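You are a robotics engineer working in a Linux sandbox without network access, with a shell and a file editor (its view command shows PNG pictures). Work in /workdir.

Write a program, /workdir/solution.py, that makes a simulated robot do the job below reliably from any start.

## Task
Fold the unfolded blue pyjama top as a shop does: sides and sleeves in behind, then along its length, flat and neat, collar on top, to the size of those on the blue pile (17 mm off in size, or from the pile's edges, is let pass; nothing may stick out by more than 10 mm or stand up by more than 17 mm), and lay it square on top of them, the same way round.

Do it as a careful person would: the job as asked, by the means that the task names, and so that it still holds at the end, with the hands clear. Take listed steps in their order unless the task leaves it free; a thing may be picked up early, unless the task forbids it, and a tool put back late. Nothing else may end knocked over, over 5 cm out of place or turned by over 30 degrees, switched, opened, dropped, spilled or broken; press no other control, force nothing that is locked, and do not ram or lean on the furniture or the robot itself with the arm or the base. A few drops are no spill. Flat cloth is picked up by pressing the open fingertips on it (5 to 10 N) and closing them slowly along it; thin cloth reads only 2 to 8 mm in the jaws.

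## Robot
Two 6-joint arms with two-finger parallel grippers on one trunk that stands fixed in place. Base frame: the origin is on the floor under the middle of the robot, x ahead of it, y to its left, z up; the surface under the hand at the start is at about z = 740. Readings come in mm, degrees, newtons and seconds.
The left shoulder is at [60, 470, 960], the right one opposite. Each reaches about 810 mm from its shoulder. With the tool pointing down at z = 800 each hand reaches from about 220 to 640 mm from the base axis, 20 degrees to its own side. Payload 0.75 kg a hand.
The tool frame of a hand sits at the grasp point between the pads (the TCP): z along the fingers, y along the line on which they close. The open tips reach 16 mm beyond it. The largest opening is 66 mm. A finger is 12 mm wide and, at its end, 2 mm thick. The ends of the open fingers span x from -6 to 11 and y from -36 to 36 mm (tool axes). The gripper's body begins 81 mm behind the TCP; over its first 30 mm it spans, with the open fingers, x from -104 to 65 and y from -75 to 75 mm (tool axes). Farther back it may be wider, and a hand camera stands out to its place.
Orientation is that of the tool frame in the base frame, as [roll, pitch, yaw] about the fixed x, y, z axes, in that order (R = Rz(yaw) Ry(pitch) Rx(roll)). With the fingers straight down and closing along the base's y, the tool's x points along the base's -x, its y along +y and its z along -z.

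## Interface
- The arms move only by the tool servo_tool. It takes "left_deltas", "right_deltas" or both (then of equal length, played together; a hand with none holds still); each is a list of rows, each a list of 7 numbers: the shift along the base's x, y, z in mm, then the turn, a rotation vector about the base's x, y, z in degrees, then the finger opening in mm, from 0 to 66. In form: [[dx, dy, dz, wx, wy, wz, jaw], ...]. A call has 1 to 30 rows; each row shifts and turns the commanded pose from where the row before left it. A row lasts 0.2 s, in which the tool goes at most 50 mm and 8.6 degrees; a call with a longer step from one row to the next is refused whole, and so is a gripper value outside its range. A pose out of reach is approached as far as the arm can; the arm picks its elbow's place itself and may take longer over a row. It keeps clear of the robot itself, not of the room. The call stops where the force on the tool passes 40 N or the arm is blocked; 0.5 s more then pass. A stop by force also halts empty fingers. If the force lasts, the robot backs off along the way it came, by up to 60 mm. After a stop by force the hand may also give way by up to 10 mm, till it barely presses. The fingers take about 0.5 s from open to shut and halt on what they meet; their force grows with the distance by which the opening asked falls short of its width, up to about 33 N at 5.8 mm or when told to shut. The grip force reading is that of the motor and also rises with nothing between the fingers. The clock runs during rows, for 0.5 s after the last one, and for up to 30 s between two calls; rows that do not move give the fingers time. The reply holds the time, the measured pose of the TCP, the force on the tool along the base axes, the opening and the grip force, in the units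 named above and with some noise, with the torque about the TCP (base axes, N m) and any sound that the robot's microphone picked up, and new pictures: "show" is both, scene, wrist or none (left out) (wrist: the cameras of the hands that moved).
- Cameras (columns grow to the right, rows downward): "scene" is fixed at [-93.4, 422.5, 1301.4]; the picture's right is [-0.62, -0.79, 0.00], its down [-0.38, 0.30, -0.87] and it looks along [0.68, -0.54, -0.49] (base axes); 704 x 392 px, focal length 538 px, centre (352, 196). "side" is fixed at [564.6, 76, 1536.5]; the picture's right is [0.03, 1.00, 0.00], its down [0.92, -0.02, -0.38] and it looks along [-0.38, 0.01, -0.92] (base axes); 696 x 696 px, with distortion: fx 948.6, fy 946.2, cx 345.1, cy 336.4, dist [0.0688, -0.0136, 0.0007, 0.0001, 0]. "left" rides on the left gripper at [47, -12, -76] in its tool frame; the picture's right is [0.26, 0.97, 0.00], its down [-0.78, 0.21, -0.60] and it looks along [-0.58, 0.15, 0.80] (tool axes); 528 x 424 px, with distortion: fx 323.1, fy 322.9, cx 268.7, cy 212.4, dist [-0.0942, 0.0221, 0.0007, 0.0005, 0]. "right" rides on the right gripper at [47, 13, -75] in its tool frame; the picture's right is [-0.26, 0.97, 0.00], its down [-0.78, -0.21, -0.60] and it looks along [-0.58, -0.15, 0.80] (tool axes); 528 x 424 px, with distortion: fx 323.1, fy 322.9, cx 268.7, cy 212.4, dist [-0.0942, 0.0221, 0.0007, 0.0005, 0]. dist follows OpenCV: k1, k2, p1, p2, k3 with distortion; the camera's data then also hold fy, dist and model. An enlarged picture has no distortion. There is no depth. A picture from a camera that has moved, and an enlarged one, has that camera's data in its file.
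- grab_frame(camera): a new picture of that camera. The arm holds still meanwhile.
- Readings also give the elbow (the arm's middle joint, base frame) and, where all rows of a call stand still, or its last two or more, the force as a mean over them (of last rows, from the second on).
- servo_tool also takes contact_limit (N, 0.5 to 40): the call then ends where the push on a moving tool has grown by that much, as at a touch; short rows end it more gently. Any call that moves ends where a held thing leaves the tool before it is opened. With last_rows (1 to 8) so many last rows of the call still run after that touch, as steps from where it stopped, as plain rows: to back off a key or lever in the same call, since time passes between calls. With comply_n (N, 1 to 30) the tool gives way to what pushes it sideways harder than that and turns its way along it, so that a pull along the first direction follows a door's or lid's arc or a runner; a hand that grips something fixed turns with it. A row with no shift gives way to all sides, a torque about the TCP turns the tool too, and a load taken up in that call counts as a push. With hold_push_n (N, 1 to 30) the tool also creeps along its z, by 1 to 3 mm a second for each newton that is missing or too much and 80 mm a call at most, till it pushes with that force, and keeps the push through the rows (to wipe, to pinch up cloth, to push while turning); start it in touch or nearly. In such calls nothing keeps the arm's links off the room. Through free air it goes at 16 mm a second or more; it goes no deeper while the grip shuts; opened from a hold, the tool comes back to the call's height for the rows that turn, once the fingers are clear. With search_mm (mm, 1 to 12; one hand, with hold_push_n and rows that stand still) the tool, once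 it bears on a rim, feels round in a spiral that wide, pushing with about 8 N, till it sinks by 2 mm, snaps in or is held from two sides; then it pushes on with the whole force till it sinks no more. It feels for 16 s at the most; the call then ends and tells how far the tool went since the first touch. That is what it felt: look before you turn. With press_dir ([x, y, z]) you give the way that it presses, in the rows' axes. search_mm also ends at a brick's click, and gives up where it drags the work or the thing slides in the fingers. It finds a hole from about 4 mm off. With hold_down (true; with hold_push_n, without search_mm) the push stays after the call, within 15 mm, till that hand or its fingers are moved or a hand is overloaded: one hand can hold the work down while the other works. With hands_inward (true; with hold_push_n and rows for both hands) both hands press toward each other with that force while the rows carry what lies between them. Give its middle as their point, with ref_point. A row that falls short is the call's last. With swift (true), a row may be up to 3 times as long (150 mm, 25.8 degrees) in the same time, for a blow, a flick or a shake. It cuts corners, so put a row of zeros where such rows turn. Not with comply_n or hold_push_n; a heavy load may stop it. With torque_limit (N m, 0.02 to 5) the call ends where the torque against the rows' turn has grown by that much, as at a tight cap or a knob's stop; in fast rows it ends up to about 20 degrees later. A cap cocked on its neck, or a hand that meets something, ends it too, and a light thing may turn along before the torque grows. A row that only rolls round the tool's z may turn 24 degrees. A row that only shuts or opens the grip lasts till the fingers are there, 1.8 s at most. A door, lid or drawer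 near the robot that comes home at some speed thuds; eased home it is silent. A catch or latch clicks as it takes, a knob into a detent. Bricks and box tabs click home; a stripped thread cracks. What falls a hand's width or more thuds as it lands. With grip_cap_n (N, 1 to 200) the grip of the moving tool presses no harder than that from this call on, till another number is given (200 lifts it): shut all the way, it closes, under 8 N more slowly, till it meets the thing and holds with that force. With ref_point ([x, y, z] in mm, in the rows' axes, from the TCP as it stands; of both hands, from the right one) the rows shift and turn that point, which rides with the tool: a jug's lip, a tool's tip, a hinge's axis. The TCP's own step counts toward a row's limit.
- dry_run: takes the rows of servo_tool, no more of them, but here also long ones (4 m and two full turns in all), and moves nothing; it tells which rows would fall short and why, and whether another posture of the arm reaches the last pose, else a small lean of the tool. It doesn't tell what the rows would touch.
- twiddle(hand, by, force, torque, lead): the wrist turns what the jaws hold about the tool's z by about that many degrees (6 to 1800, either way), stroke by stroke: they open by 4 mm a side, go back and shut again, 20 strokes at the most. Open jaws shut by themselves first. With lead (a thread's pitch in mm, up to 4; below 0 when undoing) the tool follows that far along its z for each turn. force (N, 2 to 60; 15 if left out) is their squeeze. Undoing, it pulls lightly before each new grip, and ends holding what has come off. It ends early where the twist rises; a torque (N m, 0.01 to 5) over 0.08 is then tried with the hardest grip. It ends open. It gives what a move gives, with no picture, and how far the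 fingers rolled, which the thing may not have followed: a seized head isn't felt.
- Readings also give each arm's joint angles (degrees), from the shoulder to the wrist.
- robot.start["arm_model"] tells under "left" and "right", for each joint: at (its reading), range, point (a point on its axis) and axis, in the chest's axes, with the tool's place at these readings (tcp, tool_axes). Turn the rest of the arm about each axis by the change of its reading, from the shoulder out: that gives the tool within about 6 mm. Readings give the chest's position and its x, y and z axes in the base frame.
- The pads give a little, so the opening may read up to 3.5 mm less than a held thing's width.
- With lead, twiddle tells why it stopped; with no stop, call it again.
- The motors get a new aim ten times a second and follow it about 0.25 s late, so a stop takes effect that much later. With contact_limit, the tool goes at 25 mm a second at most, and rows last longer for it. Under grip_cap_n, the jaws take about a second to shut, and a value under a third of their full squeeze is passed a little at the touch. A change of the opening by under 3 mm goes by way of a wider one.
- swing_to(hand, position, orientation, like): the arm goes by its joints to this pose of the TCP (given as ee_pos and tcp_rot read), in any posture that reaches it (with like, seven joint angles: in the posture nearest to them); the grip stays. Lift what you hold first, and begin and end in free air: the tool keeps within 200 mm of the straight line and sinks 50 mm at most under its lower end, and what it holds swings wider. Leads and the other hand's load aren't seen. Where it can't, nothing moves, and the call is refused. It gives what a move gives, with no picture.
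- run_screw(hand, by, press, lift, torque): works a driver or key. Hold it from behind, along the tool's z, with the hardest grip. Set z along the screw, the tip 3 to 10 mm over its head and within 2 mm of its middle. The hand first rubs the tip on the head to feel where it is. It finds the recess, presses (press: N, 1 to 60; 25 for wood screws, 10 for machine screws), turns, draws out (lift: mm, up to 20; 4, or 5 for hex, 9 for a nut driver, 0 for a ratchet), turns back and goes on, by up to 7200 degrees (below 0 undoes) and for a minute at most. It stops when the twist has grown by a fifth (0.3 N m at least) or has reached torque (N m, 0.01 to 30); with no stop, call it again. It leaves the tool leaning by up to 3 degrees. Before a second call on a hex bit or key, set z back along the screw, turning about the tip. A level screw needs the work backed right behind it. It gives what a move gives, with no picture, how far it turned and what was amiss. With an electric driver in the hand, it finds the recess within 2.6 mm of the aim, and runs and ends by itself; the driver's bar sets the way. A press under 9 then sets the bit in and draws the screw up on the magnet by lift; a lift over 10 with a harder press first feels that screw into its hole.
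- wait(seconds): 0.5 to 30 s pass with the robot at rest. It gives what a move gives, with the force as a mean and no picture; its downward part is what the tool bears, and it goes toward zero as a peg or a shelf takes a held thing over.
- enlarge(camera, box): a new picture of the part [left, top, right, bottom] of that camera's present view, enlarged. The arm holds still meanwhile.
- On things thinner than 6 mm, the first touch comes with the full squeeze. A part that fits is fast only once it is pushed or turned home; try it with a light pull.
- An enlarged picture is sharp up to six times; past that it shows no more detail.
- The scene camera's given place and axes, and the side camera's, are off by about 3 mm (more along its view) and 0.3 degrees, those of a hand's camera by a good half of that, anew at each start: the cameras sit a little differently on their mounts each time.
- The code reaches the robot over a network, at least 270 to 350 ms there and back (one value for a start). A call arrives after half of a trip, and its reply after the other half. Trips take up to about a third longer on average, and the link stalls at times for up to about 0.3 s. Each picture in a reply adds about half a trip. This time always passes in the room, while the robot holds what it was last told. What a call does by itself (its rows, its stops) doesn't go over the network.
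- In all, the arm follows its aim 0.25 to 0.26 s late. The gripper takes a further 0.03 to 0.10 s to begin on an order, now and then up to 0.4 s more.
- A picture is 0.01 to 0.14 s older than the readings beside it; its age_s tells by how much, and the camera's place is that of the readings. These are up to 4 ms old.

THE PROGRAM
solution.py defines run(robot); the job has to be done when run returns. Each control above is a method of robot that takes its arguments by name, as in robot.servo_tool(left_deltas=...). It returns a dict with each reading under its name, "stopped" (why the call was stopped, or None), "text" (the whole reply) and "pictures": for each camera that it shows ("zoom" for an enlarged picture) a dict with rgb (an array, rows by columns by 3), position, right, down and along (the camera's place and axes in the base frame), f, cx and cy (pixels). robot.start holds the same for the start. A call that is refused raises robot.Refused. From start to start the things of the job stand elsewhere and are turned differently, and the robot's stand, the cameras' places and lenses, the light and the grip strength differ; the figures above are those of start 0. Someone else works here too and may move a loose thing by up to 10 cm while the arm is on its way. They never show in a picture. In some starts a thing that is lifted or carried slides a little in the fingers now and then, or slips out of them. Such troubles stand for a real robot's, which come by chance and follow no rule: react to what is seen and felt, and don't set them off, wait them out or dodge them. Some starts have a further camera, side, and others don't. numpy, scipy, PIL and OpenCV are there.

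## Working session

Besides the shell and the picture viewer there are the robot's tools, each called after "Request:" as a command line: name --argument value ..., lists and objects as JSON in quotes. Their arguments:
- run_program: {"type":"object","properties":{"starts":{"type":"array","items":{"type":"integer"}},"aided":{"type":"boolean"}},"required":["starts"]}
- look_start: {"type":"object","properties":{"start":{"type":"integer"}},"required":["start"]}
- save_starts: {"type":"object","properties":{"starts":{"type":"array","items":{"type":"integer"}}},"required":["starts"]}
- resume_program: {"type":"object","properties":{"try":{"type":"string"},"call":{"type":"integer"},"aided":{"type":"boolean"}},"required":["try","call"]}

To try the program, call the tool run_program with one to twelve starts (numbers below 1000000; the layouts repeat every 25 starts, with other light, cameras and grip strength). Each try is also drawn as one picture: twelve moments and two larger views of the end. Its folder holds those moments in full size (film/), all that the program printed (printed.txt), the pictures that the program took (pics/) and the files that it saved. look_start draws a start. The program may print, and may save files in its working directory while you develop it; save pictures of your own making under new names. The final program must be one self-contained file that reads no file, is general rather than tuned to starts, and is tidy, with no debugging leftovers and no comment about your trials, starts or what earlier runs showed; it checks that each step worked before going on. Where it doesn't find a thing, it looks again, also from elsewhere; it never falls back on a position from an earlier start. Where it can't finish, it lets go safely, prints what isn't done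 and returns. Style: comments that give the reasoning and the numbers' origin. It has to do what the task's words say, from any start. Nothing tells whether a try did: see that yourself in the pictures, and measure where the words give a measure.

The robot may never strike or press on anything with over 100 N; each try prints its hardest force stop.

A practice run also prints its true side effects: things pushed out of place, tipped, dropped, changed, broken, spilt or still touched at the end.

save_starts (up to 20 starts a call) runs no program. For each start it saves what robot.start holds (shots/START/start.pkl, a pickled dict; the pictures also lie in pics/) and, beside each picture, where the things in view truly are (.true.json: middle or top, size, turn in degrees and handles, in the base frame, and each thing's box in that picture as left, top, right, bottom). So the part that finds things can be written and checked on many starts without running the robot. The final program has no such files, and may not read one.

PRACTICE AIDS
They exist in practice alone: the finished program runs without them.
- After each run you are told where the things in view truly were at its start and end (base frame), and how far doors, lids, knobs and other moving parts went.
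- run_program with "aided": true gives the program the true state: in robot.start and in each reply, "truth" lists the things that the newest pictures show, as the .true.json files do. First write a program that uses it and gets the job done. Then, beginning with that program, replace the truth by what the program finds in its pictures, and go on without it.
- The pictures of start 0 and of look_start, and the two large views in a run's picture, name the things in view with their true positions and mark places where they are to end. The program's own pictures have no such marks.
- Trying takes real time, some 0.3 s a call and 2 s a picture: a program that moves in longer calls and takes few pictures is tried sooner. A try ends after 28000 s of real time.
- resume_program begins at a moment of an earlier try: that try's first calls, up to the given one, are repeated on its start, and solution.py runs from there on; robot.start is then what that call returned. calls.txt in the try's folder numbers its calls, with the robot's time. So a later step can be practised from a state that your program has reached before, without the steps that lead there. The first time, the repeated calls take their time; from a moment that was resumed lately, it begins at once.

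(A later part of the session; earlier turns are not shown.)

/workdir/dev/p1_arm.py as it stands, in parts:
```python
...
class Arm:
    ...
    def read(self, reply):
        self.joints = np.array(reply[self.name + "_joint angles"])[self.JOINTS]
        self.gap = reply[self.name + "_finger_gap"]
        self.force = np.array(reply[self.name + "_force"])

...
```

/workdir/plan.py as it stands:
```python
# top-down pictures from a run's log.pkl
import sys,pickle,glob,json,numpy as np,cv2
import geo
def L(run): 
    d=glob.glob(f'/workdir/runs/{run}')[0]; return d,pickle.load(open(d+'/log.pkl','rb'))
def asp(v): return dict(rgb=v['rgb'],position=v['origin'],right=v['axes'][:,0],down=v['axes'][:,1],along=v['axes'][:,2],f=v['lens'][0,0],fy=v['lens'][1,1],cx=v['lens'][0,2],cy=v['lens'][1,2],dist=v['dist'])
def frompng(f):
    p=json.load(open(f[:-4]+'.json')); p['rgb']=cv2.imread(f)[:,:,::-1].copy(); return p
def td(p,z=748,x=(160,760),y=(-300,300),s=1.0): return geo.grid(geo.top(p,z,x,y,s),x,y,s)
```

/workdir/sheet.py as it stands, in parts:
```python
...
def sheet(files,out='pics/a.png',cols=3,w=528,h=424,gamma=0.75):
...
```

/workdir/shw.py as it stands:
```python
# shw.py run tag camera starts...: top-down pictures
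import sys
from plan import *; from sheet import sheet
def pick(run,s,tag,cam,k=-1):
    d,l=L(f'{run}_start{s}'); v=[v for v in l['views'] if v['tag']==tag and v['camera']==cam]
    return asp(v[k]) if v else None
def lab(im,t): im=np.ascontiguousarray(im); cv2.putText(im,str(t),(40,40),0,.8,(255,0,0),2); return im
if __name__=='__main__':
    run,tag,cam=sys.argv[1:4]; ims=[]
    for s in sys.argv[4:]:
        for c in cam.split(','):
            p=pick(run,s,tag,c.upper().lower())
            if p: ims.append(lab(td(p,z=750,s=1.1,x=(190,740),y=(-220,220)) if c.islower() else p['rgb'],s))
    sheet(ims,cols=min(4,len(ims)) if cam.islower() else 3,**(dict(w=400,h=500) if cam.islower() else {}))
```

Request:
run_program --starts '[107,118,124,101,110,114,100,120,102,123]' --aided true

```text
start 107: the program ran to its end; ended at 124 s after 53 calls; force stops 0; side effects: none; picture: runs/009_start107/film.png
truly, at the start (base frame, mm): unfolded blue pyjama top middle [420.0, -24.0, 742.0], its own corners (two of the hem, then the upper outer ends) [[613.0, 186.0, 742.0], [681.0, -140.0, 742.0], [359.0, -295.0, 743.0], [256.0, 200.0, 743.0]], the middle of its top edge [221.0, -65.0, 742.0], 100% lying open; folded blue pyjama top middle [326.0, 400.0, 771.0], turned -75.0 degrees; folded blue pyjama top middle [325.0, 409.0, 750.0], turned -78.0 degrees
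truly, at the end (base frame, mm): unfolded blue pyjama top middle [333.0, 394.0, 795.0], its own corners (two of the hem, then the upper outer ends) [[386.0, 438.0, 789.0], [456.0, 343.0, 780.0], [327.0, 448.0, 802.0], [304.0, 450.0, 793.0]], the middle of its top edge [431.0, 414.0, 794.0], 26% lying open; folded blue pyjama top middle [325.0, 402.0, 771.0], turned -75.0 degrees; folded blue pyjama top middle [324.0, 410.0, 750.0], turned -78.0 degrees; parcel leaflet middle [591.0, 470.0, 873.0], turned 90.0 degrees
truly, parts that move: small brown box back top flap turns from 90 (shut) to 0 (open) degrees: 0 at the start, 0 to 0 on the way, 0 at the end; small brown box right top flap turns from 90 (shut) to 0 (open) degrees: -0 at the start, -0 to -0 on the way, -0 at the end; small brown box front top flap turns from 90 (shut) to 0 (open) degrees: 0 at the start, 0 to 0 on the way, 0 at the end; small brown box left top flap turns from 90 (shut) to 0 (open) degrees: 0 at the start, 0 to 0 on the way, 0 at the end; small brown box left wall turns from 90 (shut) to 0 (open) degrees: 2 at the start, 2 to 2 on the way, 2 at the end; small brown box back wall turns from 90 (shut) to 0 (open) degrees: 178 at the start, 178 to 178 on the way, 178 at the end

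start 118: the program ran to its end; ended at 74 s after 29 calls; force stops 0; side effects: pyjama top is still touched; picture: runs/009_start118/film.png
truly, at the start (base frame, mm): unfolded blue pyjama top middle [432.0, -21.0, 742.0], its own corners (two of the hem, then the upper outer ends) [[661.0, 148.0, 742.0], [665.0, -185.0, 742.0], [322.0, -274.0, 742.0], [314.0, 230.0, 743.0]], the middle of its top edge [229.0, -24.0, 742.0], 100% lying open; folded blue pyjama top middle [344.0, 369.0, 771.0], turned -88.0 degrees; folded blue pyjama top middle [343.0, 373.0, 750.0], turned -90.0 degrees
truly, at the end (base frame, mm): unfolded blue pyjama top middle [451.0, -31.0, 747.0], its own corners (two of the hem, then the upper outer ends) [[673.0, 56.0, 747.0], [675.0, -116.0, 747.0], [340.0, 26.0, 755.0], [344.0, -98.0, 759.0]], the middle of its top edge [261.0, -38.0, 743.0], 51% lying open; folded blue pyjama top middle [344.0, 369.0, 771.0], turned -88.0 degrees; folded blue pyjama top middle [343.0, 373.0, 750.0], turned -90.0 degrees
truly, parts that move: small brown box back top flap turns from 90 (shut) to 0 (open) degrees: 0 at the start, 0 to 0 on the way, 0 at the end; small brown box right top flap turns from 90 (shut) to 0 (open) degrees: -0 at the start, -0 to -0 on the way, -0 at the end; small brown box front top flap turns from 90 (shut) to 0 (open) degrees: 0 at the start, 0 to 0 on the way, 0 at the end; small brown box left top flap turns from 90 (shut) to 0 (open) degrees: 0 at the start, 0 to 0 on the way, 0 at the end
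line 694, in run
    try: main(spy)
         ~~~~^^^^^
  File "solution.py", line 643, in main
    hem=half(rig,strip,v)
  File "solution.py", line 580, in half
    if len(held)<2: raise Trouble('pinch 2 failed')
                    ^^^^^^^^^^^^^^^^^^^^^^^^^^^^^^^
<run_path>.Trouble: pinch 2 failed

start 124: the program ran to its end; ended at 124 s after 53 calls; force stops 0; side effects: none; picture: runs/009_start124/film.png
truly, at the start (base frame, mm): unfolded blue pyjama top middle [410.0, -38.0, 742.0], its own corners (two of the hem, then the upper outer ends) [[586.0, 187.0, 742.0], [679.0, -132.0, 742.0], [371.0, -312.0, 743.0], [229.0, 172.0, 743.0]], the middle of its top edge [215.0, -95.0, 742.0], 100% lying open; folded blue pyjama top middle [336.0, 388.0, 771.0], turned -93.0 degrees; folded blue pyjama top middle [335.0, 388.0, 750.0], turned -96.0 degrees; parcel leaflet middle [591.0, 470.0, 873.0], turned 90.0 degrees
truly, at the end (base frame, mm): unfolded blue pyjama top middle [341.0, 380.0, 791.0], its own corners (two of the hem, then the upper outer ends) [[454.0, 440.0, 793.0], [442.0, 292.0, 766.0], [351.0, 437.0, 799.0], [326.0, 356.0, 786.0]], the middle of its top edge [448.0, 377.0, 795.0], 28% lying open; folded blue pyjama top middle [337.0, 400.0, 771.0], turned -93.0 degrees; folded blue pyjama top middle [335.0, 394.0, 750.0], turned -95.0 degrees; parcel leaflet middle [591.0, 470.0, 873.0], turned 90.0 degrees
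truly, parts that move: small brown box back top flap turns from 90 (shut) to 0 (open) degrees: 0 at the start, 0 to 0 on the way, 0 at the end; small brown box right top flap turns from 90 (shut) to 0 (open) degrees: -0 at the start, -0 to -0 on the way, -0 at the end; small brown box front top flap turns from 90 (shut) to 0 (open) degrees: 0 at the start, 0 to 0 on the way, 0 at the end; small brown box left top flap turns from 90 (shut) to 0 (open) degrees: 0 at the start, 0 to 0 on the way, 0 at the end; small brown box left wall turns from 90 (shut) to 0 (open) degrees: 2 at the start, 2 to 2 on the way, 2 at the end; small brown box back wall turns from 90 (shut) to 0 (open) degrees: 178 at the start, 178 to 178 on the way, 178 at the end
  return _methods._mean(a, axis=axis, dtype=dtype,
  ret = ret.dtype.type(ret / rcount)

start 101: the program ran to its end; ended at 125 s after 53 calls; force stops 0; side effects: none; picture: runs/009_start101/film.png
truly, at the start (base frame, mm): unfolded blue pyjama top middle [436.0, -69.0, 742.0], its own corners (two of the hem, then the upper outer ends) [[628.0, 142.0, 742.0], [697.0, -184.0, 742.0], [376.0, -339.0, 743.0], [273.0, 154.0, 742.0]], the middle of its top edge [238.0, -110.0, 742.0], 100% lying open; folded blue pyjama top middle [328.0, 397.0, 771.0], turned -67.0 degrees; folded blue pyjama top middle [325.0, 400.0, 750.0], turned -70.0 degrees; parcel leaflet middle [591.0, 420.0, 873.0], turned 90.0 degrees
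truly, at the end (base frame, mm): unfolded blue pyjama top middle [353.0, 362.0, 785.0], its own corners (two of the hem, then the upper outer ends) [[397.0, 442.0, 785.0], [467.0, 274.0, 743.0], [385.0, 229.0, 741.0], [322.0, 366.0, 791.0]], the middle of its top edge [432.0, 422.0, 786.0], 33% lying open; folded blue pyjama top middle [328.0, 397.0, 771.0], turned -67.0 degrees; folded blue pyjama top middle [325.0, 400.0, 750.0], turned -70.0 degrees; parcel leaflet middle [619.0, 414.0, 873.0], turned 97.0 degrees
truly, parts that move: small brown box back top flap turns from 90 (shut) to 0 (open) degrees: 0 at the start, 0 to 0 on the way, 0 at the end; small brown box right top flap turns from 90 (shut) to 0 (open) degrees: -0 at the start, -0 to -0 on the way, -0 at the end; small brown box left top flap turns from 90 (shut) to 0 (open) degrees: 0 at the start, 0 to 0 on the way, 0 at the end; small brown box front top flap turns from 90 (shut) to 0 (open) degrees: 0 at the start, 0 to 0 on the way, 0 at the end; small brown box back wall turns from 90 (shut) to 0 (open) degrees: 178 at the start, 178 to 178 on the way, 178 at the end; small brown box left wall turns from 90 (shut) to 0 (open) degrees: 2 at the start, 2 to 2 on the way, 2 at the end

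start 110: the program ran to its end; ended at 127 s after 53 calls; force stops 0; side effects: none; picture: runs/009_start110/film.png
truly, at the start (base frame, mm): unfolded blue pyjama top middle [407.0, -57.0, 742.0], its own corners (two of the hem, then the upper outer ends) [[639.0, 109.0, 742.0], [638.0, -224.0, 742.0], [291.0, -309.0, 743.0], [293.0, 195.0, 743.0]], the middle of its top edge [204.0, -57.0, 742.0], 100% lying open; folded blue pyjama top middle [343.0, 382.0, 771.0], turned -89.0 degrees; folded blue pyjama top middle [342.0, 385.0, 750.0], turned -92.0 degrees; parcel leaflet middle [591.0, 470.0, 873.0], turned 90.0 degrees
truly, at the end (base frame, mm): unfolded blue pyjama top middle [356.0, 372.0, 794.0], its own corners (two of the hem, then the upper outer ends) [[460.0, 424.0, 789.0], [462.0, 283.0, 771.0], [377.0, 424.0, 802.0], [348.0, 342.0, 786.0]], the middle of its top edge [451.0, 378.0, 800.0], 27% lying open; folded blue pyjama top middle [343.0, 382.0, 771.0], turned -89.0 degrees; folded blue pyjama top middle [342.0, 385.0, 750.0], turned -92.0 degrees; parcel leaflet middle [591.0, 470.0, 873.0], turned 90.0 degrees
truly, parts that move: small brown box back top flap turns from 90 (shut) to 0 (open) degrees: 0 at the start, 0 to 0 on the way, 0 at the end; small brown box right top flap turns from 90 (shut) to 0 (open) degrees: -0 at the start, -0 to -0 on the way, -0 at the end; small brown box front top flap turns from 90 (shut) to 0 (open) degrees: 0 at the start, 0 to 0 on the way, 0 at the end; small brown box left top flap turns from 90 (shut) to 0 (open) degrees: 0 at the start, 0 to 0 on the way, 0 at the end; small brown box back wall turns from 90 (shut) to 0 (open) degrees: 178 at the start, 178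 to 178 on the way, 178 at the end; small brown box left wall turns from 90 (shut) to 0 (open) degrees: 2 at the start, 2 to 2 on the way, 2 at the end

start 114: the program ran to its end; ended at 123 s after 53 calls; force stops 0; side effects: pyjama top is still touched; picture: runs/009_start114/film.png
truly, at the start (base frame, mm): unfolded blue pyjama top middle [474.0, -83.0, 742.0], its own corners (two of the hem, then the upper outer ends) [[715.0, 70.0, 742.0], [695.0, -262.0, 742.0], [345.0, -328.0, 743.0], [374.0, 176.0, 743.0]], the middle of its top edge [271.0, -71.0, 742.0], 100% lying open; folded blue pyjama top middle [348.0, 359.0, 771.0], turned -86.0 degrees; folded blue pyjama top middle [349.0, 364.0, 750.0], turned -88.0 degrees
truly, at the end (base frame, mm): unfolded blue pyjama top middle [343.0, 325.0, 809.0], its own corners (two of the hem, then the upper outer ends) [[495.0, 283.0, 753.0], [341.0, 179.0, 746.0], [412.0, 348.0, 799.0], [382.0, 321.0, 817.0]], the middle of its top edge [320.0, 327.0, 894.0], 25% lying open; folded blue pyjama top middle [348.0, 365.0, 771.0], turned -83.0 degrees; folded blue pyjama top middle [349.0, 369.0, 750.0], turned -87.0 degrees; parcel leaflet middle [641.0, 420.0, 873.0], turned 90.0 degrees
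truly, parts that move: small brown box back top flap turns from 90 (shut) to 0 (open) degrees: 0 at the start, 0 to 0 on the way, 0 at the end; small brown box right top flap turns from 90 (shut) to 0 (open) degrees: -0 at the start, -0 to -0 on the way, -0 at the end; small brown box front top flap turns from 90 (shut) to 0 (open) degrees: 0 at the start, 0 to 0 on the way, 0 at the end; small brown box left top flap turns from 90 (shut) to 0 (open) degrees: 0 at the start, 0 to 0 on the way, 0 at the end; small brown box back wall turns from 90 (shut) to 0 (open) degrees: 178 at the start, 178 to 178 on the way, 178 at the end; small brown box left wall turns from 90 (shut) to 0 (open) degrees: 2 at the start, 2 to 2 on the way, 2 at the end

start 100: the program ran to its end; ended at 127 s after 53 calls; force stops 0; side effects: none; picture: runs/009_start100/film.png
truly, at the start (base frame, mm): unfolded blue pyjama top middle [436.0, 49.0, 742.0], its own corners (two of the hem, then the upper outer ends) [[648.0, 240.0, 742.0], [684.0, -91.0, 742.0], [349.0, -214.0, 743.0], [295.0, 288.0, 743.0]], the middle of its top edge [234.0, 27.0, 742.0], 100% lying open; folded blue pyjama top middle [361.0, 475.0, 771.0], turned -84.0 degrees; folded blue pyjama top middle [361.0, 482.0, 750.0], turned -87.0 degrees
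truly, at the end (base frame, mm): unfolded blue pyjama top middle [356.0, 452.0, 790.0], its own corners (two of the hem, then the upper outer ends) [[450.0, 516.0, 787.0], [481.0, 393.0, 754.0], [350.0, 428.0, 786.0], [319.0, 459.0, 786.0]], the middle of its top edge [453.0, 467.0, 797.0], 27% lying open; folded blue pyjama top middle [360.0, 486.0, 771.0], turned -85.0 degrees; folded blue pyjama top middle [360.0, 487.0, 750.0], turned -87.0 degrees; parcel leaflet middle [641.0, 520.0, 873.0], turned 90.0 degrees
truly, parts that move: small brown box left top flap turns from 90 (shut) to 0 (open) degrees: 0 at the start, 0 to 0 on the way, 0 at the end; small brown box front top flap turns from 90 (shut) to 0 (open) degrees: 0 at the start, 0 to 0 on the way, 0 at the end; small brown box back top flap turns from 90 (shut) to 0 (open) degrees: 0 at the start, 0 to 0 on the way, 0 at the end; small brown box right top flap turns from 90 (shut) to 0 (open) degrees: -0 at the start, -0 to -0 on the way, -0 at the end; small brown box left wall turns from 90 (shut) to 0 (open) degrees: 2 at the start, 2 to 2 on the way, 2 at the end; small brown box back wall turns from 90 (shut) to 0 (open) degrees: 178 at the start, 178 to 178 on the way, 178 at the end

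start 120: the program ran to its end; ended at 124 s after 53 calls; force stops 0; side effects: none; picture: runs/009_start120/film.png
truly, at the start (base frame, mm): unfolded blue pyjama top middle [415.0, -1.0, 742.0], its own corners (two of the hem, then the upper outer ends) [[628.0, 189.0, 742.0], [663.0, -142.0, 742.0], [327.0, -264.0, 743.0], [274.0, 238.0, 743.0]], the middle of its top edge [213.0, -22.0, 742.0], 100% lying open; folded blue pyjama top middle [326.0, 378.0, 771.0], turned -93.0 degrees; folded blue pyjama top middle [325.0, 378.0, 750.0], turned -96.0 degrees; parcel leaflet middle [591.0, 470.0, 873.0], turned 90.0 degrees
truly, at the end (base frame, mm): unfolded blue pyjama top middle [325.0, 305.0, 780.0], its own corners (two of the hem, then the upper outer ends) [[449.0, 249.0, 747.0], [351.0, 157.0, 750.0], [357.0, 279.0, 764.0], [331.0, 453.0, 791.0]], the middle of its top edge [379.0, 326.0, 794.0], 29% lying open; folded blue pyjama top middle [326.0, 378.0, 771.0], turned -93.0 degrees; folded blue pyjama top middle [325.0, 378.0, 750.0], turned -96.0 degrees; parcel leaflet middle [591.0, 470.0, 873.0], turned 90.0 degrees
truly, parts that move: small brown box back top flap turns from 90 (shut) to 0 (open) degrees: 0 at the start, 0 to 0 on the way, 0 at the end; small brown box right top flap turns from 90 (shut) to 0 (open) degrees: -0 at the start, -0 to -0 on the way, -0 at the end; small brown box front top flap turns from 90 (shut) to 0 (open) degrees: 0 at the start, 0 to 0 on the way, 0 at the end; small brown box left top flap turns from 90 (shut) to 0 (open) degrees: 0 at the start, 0 to 0 on the way, 0 at the end; small brown box left wall turns from 90 (shut) to 0 (open) degrees: 2 at the start, 2 to 2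 on the way, 2 at the end; small brown box back wall turns from 90 (shut) to 0 (open) degrees: 178 at the start, 178 to 178 on the way, 178 at the end

start 102: the program ran to its end; ended at 123 s after 53 calls; force stops 0; side effects: none; picture: runs/009_start102/film.png
truly, at the start (base frame, mm): unfolded blue pyjama top middle [437.0, -27.0, 742.0], its own corners (two of the hem, then the upper outer ends) [[647.0, 166.0, 742.0], [687.0, -164.0, 742.0], [354.0, -291.0, 743.0], [292.0, 210.0, 743.0]], the middle of its top edge [236.0, -52.0, 742.0], 100% lying open; folded blue pyjama top middle [332.0, 406.0, 771.0], turned -115.0 degrees; folded blue pyjama top middle [330.0, 415.0, 750.0], turned -118.0 degrees; parcel leaflet middle [591.0, 470.0, 873.0], turned 90.0 degrees
truly, at the end (base frame, mm): unfolded blue pyjama top middle [338.0, 406.0, 791.0], its own corners (two of the hem, then the upper outer ends) [[461.0, 408.0, 785.0], [412.0, 314.0, 752.0], [356.0, 442.0, 801.0], [328.0, 493.0, 799.0]], the middle of its top edge [429.0, 370.0, 788.0], 25% lying open; folded blue pyjama top middle [349.0, 450.0, 771.0], turned -111.0 degrees; folded blue pyjama top middle [339.0, 435.0, 750.0], turned -115.0 degrees; parcel leaflet middle [591.0, 470.0, 873.0], turned 90.0 degrees
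truly, parts that move: small brown box back top flap turns from 90 (shut) to 0 (open) degrees: 0 at the start, 0 to 0 on the way, 0 at the end; small brown box right top flap turns from 90 (shut) to 0 (open) degrees: -0 at the start, -0 to -0 on the way, -0 at the end; small brown box front top flap turns from 90 (shut) to 0 (open) degrees: 0 at the start, 0 to 0 on the way, 0 at the end; small brown box left top flap turns from 90 (shut) to 0 (open) degrees: 0 at the start, 0 to 0 on the way, 0 at the end; small brown box left wall turns from 90 (shut) to 0 (open) degrees: 2 at the start, 2 to 2 on the way, 2 at the end; small brown box back wall turns from 90 (shut) to 0 (open) degrees: 178 at the start, 178 to 178 on the way, 178 at the end

start 123: the program ran to its end; ended at 106 s after 46 calls; force stops 1, the hardest at 40 N; side effects: pyjama pile is still touched; pyjama top is still touched; picture: runs/009_start123/film.png
truly, at the start (base frame, mm): unfolded blue pyjama top middle [445.0, -57.0, 742.0], its own corners (two of the hem, then the upper outer ends) [[656.0, 135.0, 742.0], [694.0, -196.0, 742.0], [359.0, -321.0, 743.0], [302.0, 181.0, 743.0]], the middle of its top edge [243.0, -80.0, 742.0], 100% lying open; folded blue pyjama top middle [355.0, 349.0, 771.0], turned -87.0 degrees; folded blue pyjama top middle [354.0, 354.0, 750.0], turned -90.0 degrees
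truly, at the end (base frame, mm): unfolded blue pyjama top middle [281.0, 231.0, 762.0], its own corners (two of the hem, then the upper outer ends) [[372.0, 268.0, 783.0], [424.0, 154.0, 746.0], [268.0, 284.0, 787.0], [243.0, 285.0, 765.0]], the middle of its top edge [293.0, 281.0, 782.0], 27% lying open; folded blue pyjama top middle [363.0, 370.0, 769.0], turned -100.0 degrees; folded blue pyjama top middle [360.0, 363.0, 750.0], turned -99.0 degrees; parcel leaflet middle [641.0, 420.0, 873.0], turned 90.0 degrees
truly, parts that move: small brown box left top flap turns from 90 (shut) to 0 (open) degrees: 0 at the start, 0 to 0 on the way, 0 at the end; small brown box front top flap turns from 90 (shut) to 0 (open) degrees: 0 at the start, 0 to 0 on the way, 0 at the end; small brown box back top flap turns from 90 (shut) to 0 (open) degrees: 0 at the start, 0 to 0 on the way, 0 at the end; small brown box right top flap turns from 90 (shut) to 0 (open) degrees: -0 at the start, -0 to -0 on the way, -0 at the end; small brown box left wall turns from 90 (shut) to 0 (open) degrees: 2 at the start, 2 to 2 on the way, 2 at the end; small brown box back wall turns from 90 (shut) to 0 (open) degrees: 178 at the start, 178 to 178 on the way, 178 at the end
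 File "solution.py", line 474, in move
    raise Trouble("a move was stopped: " + reply["stopped"])
<run_path>.Trouble: a move was stopped: stopped in row 9 (left hand): the force on the tool passed its limit at 40 N (the readings are from after the stop); the commanded pose is now the measured one
```

```bash
cd /workdir; rm pics/a.png; cat > tr.py <<'E'
# tr.py run tags starts: truth after given tags, and lines starting with given words
import sys,re
run,tags=sys.argv[1],sys.argv[2].split(',')
for s in sys.argv[3:]:
    L=open(f'/workdir/runs/{run}_start{s}/log.txt').read().split('\n'); out=[]; last=''; 
    for i,l in enumerate(L):
        if l.strip().startswith('truth'): last=l
        w=l.split()
        if not w: continue
        if w[0] in tags: out.append(w[0]+' '+re.sub(r'\s+',' ',l[l.index('['):l.index(']')+1]))
        if l[0]=='#' and len(w)>4 and w[4] in tags:
            t=L[i+1] if L[i+1].strip().startswith('truth') else last
            out.append(w[4]+' '+('gap '+','.join(re.findall(r'gap=([0-9.]+)',l)) if w[4]=='close' else t[9:].replace(', ',',').replace('.0','').split(' open')[0]))
    print(s,' | '.join(out))
E
python3 tr.py 009 strip,close,packet 107 118 124 101 110 114 100 120 102 123; python3 shw.py 009 survey1 side 107 118 124 101 110 114 100 120 102 123; python3 - <<'E'
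import cv2
im=cv2.imread('/workdir/pics/a.png'); t=[im[r*500:(r+1)*500,c*400+60:c*400+380] for r in range(3) for c in range(4)][:10]
import numpy as np; cv2.imwrite('/workdir/pics/a.png',np.vstack([np.hstack(t[:5]),np.hstack(t[5:])]))
E
```

```text
107 close gap 1.7,2.7 | strip [692.3 1.5 2.3 102. 92.2 89.5 95. 86. 83.9] | close gap 1.9,5.1 | packet [481.3 -5.6 2.6 210.7 188.6] | close gap 6.1
118 close gap 1.9,2.7 | strip [688.8 -33.1 -0.6 104.1 90.9 80. 94.5 91.4 83.5] | close gap 0.0,5.7
124 close gap 2.3,2.7 | strip [689.7 -13.6 1.4 123.5 96.3 83.9 103. 89.2 78.4] | close gap 4.8,4.6 | packet [484.6 -12.8 3. 206.9 205.4] | close gap 7.8
101 close gap 2.4,2.4 | strip [693.5 11.3 4.1 95.3 90.9 84.8 107.7 92.2 84.7] | close gap 4.2,4.2 | packet [481.7 -11.1 5.3 209.9 191.4] | close gap 8.0
110 close gap 2.0,2.7 | strip [687.5 -20. -0.1 103. 87. 74.8 108.6 94.1 83.5] | close gap 4.8,5.0 | packet [479.9 -22.3 0.7 208.1 196.7] | close gap 7.6
114 close gap 2.5,0.9 | strip [709. -41.5 1.4 102.8 92.6 83.2 109.4 94.7 79.6] | close gap 1.9,5.3 | packet [490.3 -47. -11.1 206.4 135.6] | close gap 13.6
100 close gap 2.3,2.6 | strip [694. 4.6 -0.5 103.6 94. 92.4 97.2 87.7 87.8] | close gap 4.3,5.0 | packet [493.3 5.7 4.5 210.1 200.8] | close gap 6.2
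120 close gap 2.8,1.7 | strip [689.4 -15.4 0.7 89.6 84.7 85.6 84. 83.7 84.8] | close gap 4.5,3.1 | packet [472.9 -10.8 -1.3 212.6 177.3] | close gap 3.4
102 close gap 2.4,2.4 | strip [691. -12.6 1.2 91.2 84.6 79.3 92.7 88.8 86.1] | close gap 2.4,5.4 | packet [479. -25.2 3.7 213.5 177.4] | close gap 6.0
123 close gap 2.7,2.4 | strip [688. -48. 1.4 114.2 92.3 76.3 103.7 93.9 75.9] | close gap 5.1,3.0 | packet [498.4 -46.2 4.7 207.6 202. ] | close gap 14.0
```

View /workdir/pics/a.png

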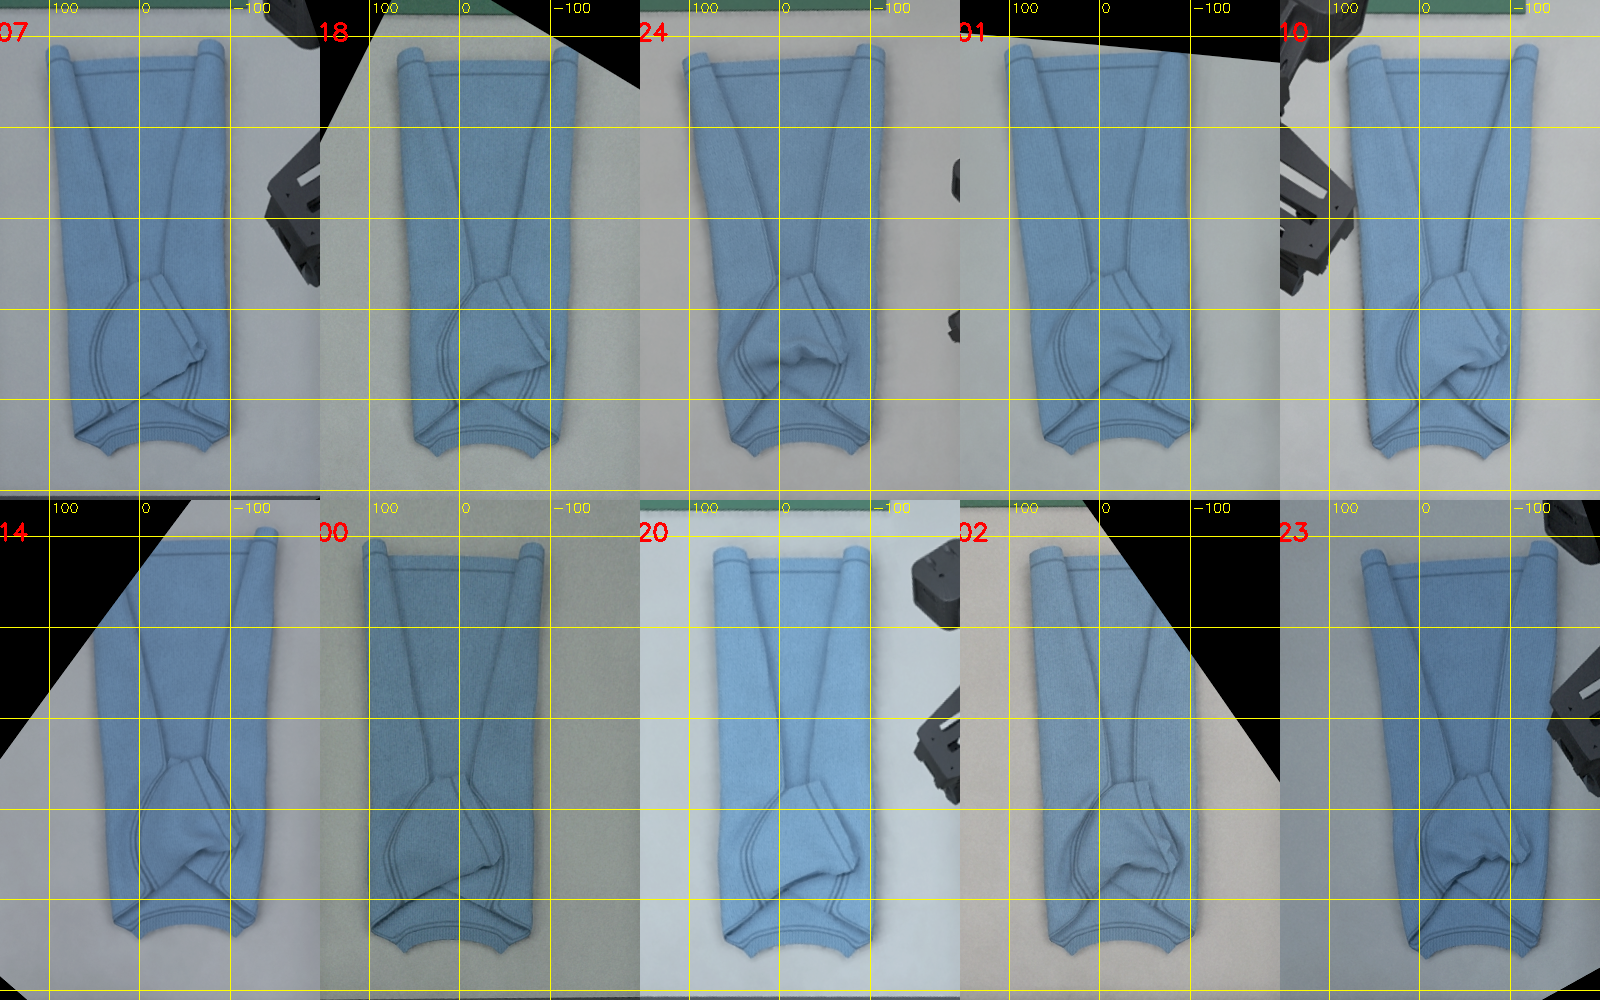

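```bash
cd /workdir && rm pics/a.png; python3 tr.py 009 hem,stand,flip,up2 107 124 101 110 114 100 120 102 123 | sed 's/ neck / n/g'; python3 - <<'E'
from shw import *
ims=[lab(td(pick('009',s,'survey2','side'),z=755,s=.9,x=(330,640),y=(-165,135)),s) for s in (107,124,101,110,114,100,120,102,123)]
sheet(ims,cols=5,w=333,h=345)
E
```

```text
107 hem [593. -4.2 1.8] | stand [[580,87,748],[588,-88,748],[340,41,865],[409,-1,826]] n[333,-23,935] top 953 | flip [[580,85,749],[587,-86,748],[471,46,765],[452,51,753]] n[519,-19,788] top 803 | up2 [[580,81,748],[582,-82,746],[473,46,766],[452,52,753]] n[565,-5,759] top 787
124 hem [593.6 -16. 2.1] | stand [[592,75,747],[597,-95,747],[376,29,859],[382,-48,817]] n[334,-27,943] top 963 | flip [[591,74,747],[595,-93,748],[485,44,752],[464,-36,745]] n[536,-17,788] top 801 | up2 [[587,64,747],[595,-90,747],[484,45,752],[464,-36,745]] n[545,-18,757] top 798
101 hem [589.6 4.9 6. ] | stand [[580,78,747],[596,-89,747],[369,14,823],[391,-36,793]] n[345,-25,918] top 928 | flip [[580,77,747],[595,-89,747],[460,12,750],[431,-22,745]] n[528,-9,783] top 792 | up2 [[580,71,747],[594,-86,747],[461,12,750],[432,-22,745]] n[574,-9,746] top 782
110 hem [585.8 -21.8 -0.8] | stand [[584,59,747],[587,-111,747],[354,30,872],[377,-57,818]] n[332,-25,936] top 957 | flip [[583,56,748],[587,-107,747],[499,28,761],[459,-51,745]] n[521,-28,777] top 793 | up2 [[582,55,748],[584,-104,747],[497,29,763],[458,-50,745]] n[577,-19,747] top 779
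114 hem [607.6 -43.7 1.6] | stand [[606,48,747],[617,-131,747],[365,-4,868],[419,-88,848]] n[366,-55,947] top 963 | flip [[607,48,747],[617,-130,747],[520,0,790],[554,-13,745]] n[552,-54,815] top 857 | up2 [[614,48,747],[619,-128,746],[524,24,791],[575,8,749]] n[578,-2,846] top 911
100 hem [600.7 7.8 4.8] | stand [[590,92,747],[599,-88,748],[351,32,850],[374,-14,795]] n[326,-23,928] top 947 | flip [[591,92,747],[599,-86,751],[479,38,755],[426,9,745]] n[533,-9,784] top 799 | up2 [[597,83,747],[598,-85,749],[484,40,755],[427,10,745]] n[587,-2,746] top 790
120 hem [586.9 -13.2 0.6] | stand [[579,58,747],[579,-90,753],[360,42,858],[415,99,809]] n[361,-25,931] top 947 | flip [[578,57,747],[577,-85,755],[485,21,745],[465,76,751]] n[520,-25,785] top 797 | up2 [[575,43,747],[563,-84,752],[482,21,745],[466,77,751]] n[554,-25,749] top 787
102 hem [590.6 -18.1 2.6] | stand [[575,54,747],[584,-97,746],[326,19,850],[416,-33,800]] n[329,-35,922] top 938 | flip [[575,53,747],[583,-97,747],[469,26,772],[417,46,753]] n[522,-28,788] top 804 | up2 [[573,47,747],[579,-82,747],[470,26,773],[416,46,753]] n[557,-19,750] top 785
123 hem [585.5 -57. 4.3] | stand [[579,35,746],[598,-141,747],[350,-15,838],[406,-8,771]] n[339,-79,924] top 939 | flip [[582,40,746],[601,-134,747],[479,1,776],[430,0,751]] n[530,-68,801] top 844 | up2 [[596,50,746],[617,-119,747],[497,18,772],[453,15,749]] n[568,-33,814] top 860
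```

View /workdir/pics/a.png

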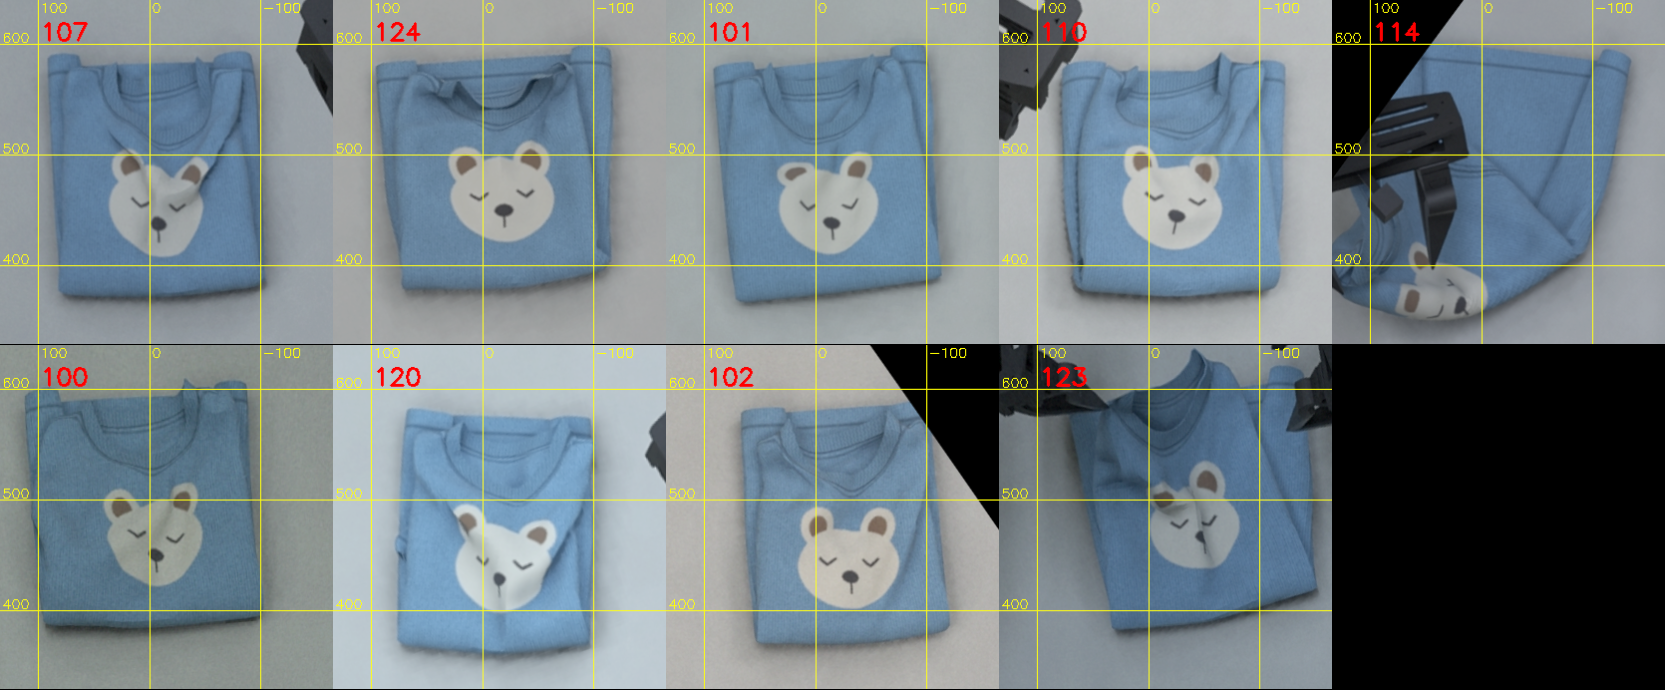

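```bash
cd /workdir && rm pics/a.png; python3 tr.py 009 raise 107 110 100 120 | sed 's/ neck / n/g'; python3 tr.py 009 up3 107 124 110 100 102 | sed 's/.*top/top/' | tr '\n' ' '; grep -E "stand|flip" runs/009_start107/log.txt | cut -c1-100; python3 - <<'E'
from shw import *
ims=[pick('009',s,'pile1','left',0)['rgb'][:300,60:460] for s in (107,110,100,124)]
ims+=[pick('009',s,t,'scene')['rgb'] for s,t in ((110,'hang'),(110,'lay3'),(101,'hang'),(101,'bring'))]
sheet(ims,cols=4,w=450,h=300)
E
```

```text
107 raise [[581,86,748],[588,-88,748],[312,43,875],[335,-55,881]] n[285,-27,942] top 957
110 raise [[585,59,747],[587,-112,747],[324,26,872],[351,-76,852]] n[286,-25,934] top 949
100 raise [[595,91,747],[598,-89,748],[342,44,866],[356,-29,850]] n[299,-3,941] top 953
120 raise [[578,58,747],[580,-89,753],[309,41,882],[347,-72,883]] n[290,-29,942] top 955
top 824 top 818 top 827 top 826 top 824 #32 77.2s rt795 half stand | l [348.   63.8 933.2] e=[-2.8  1.2 -2.1] F=[-2.8  3.5 -1.1] gap=1.9 | r
#33 79.1s rt832 half flip | l [530.9  69.1 779.1] e=[-2.8  0.6 -6.2] F=[-5.6  3.3  0.9] gap=1.7 | r 
```

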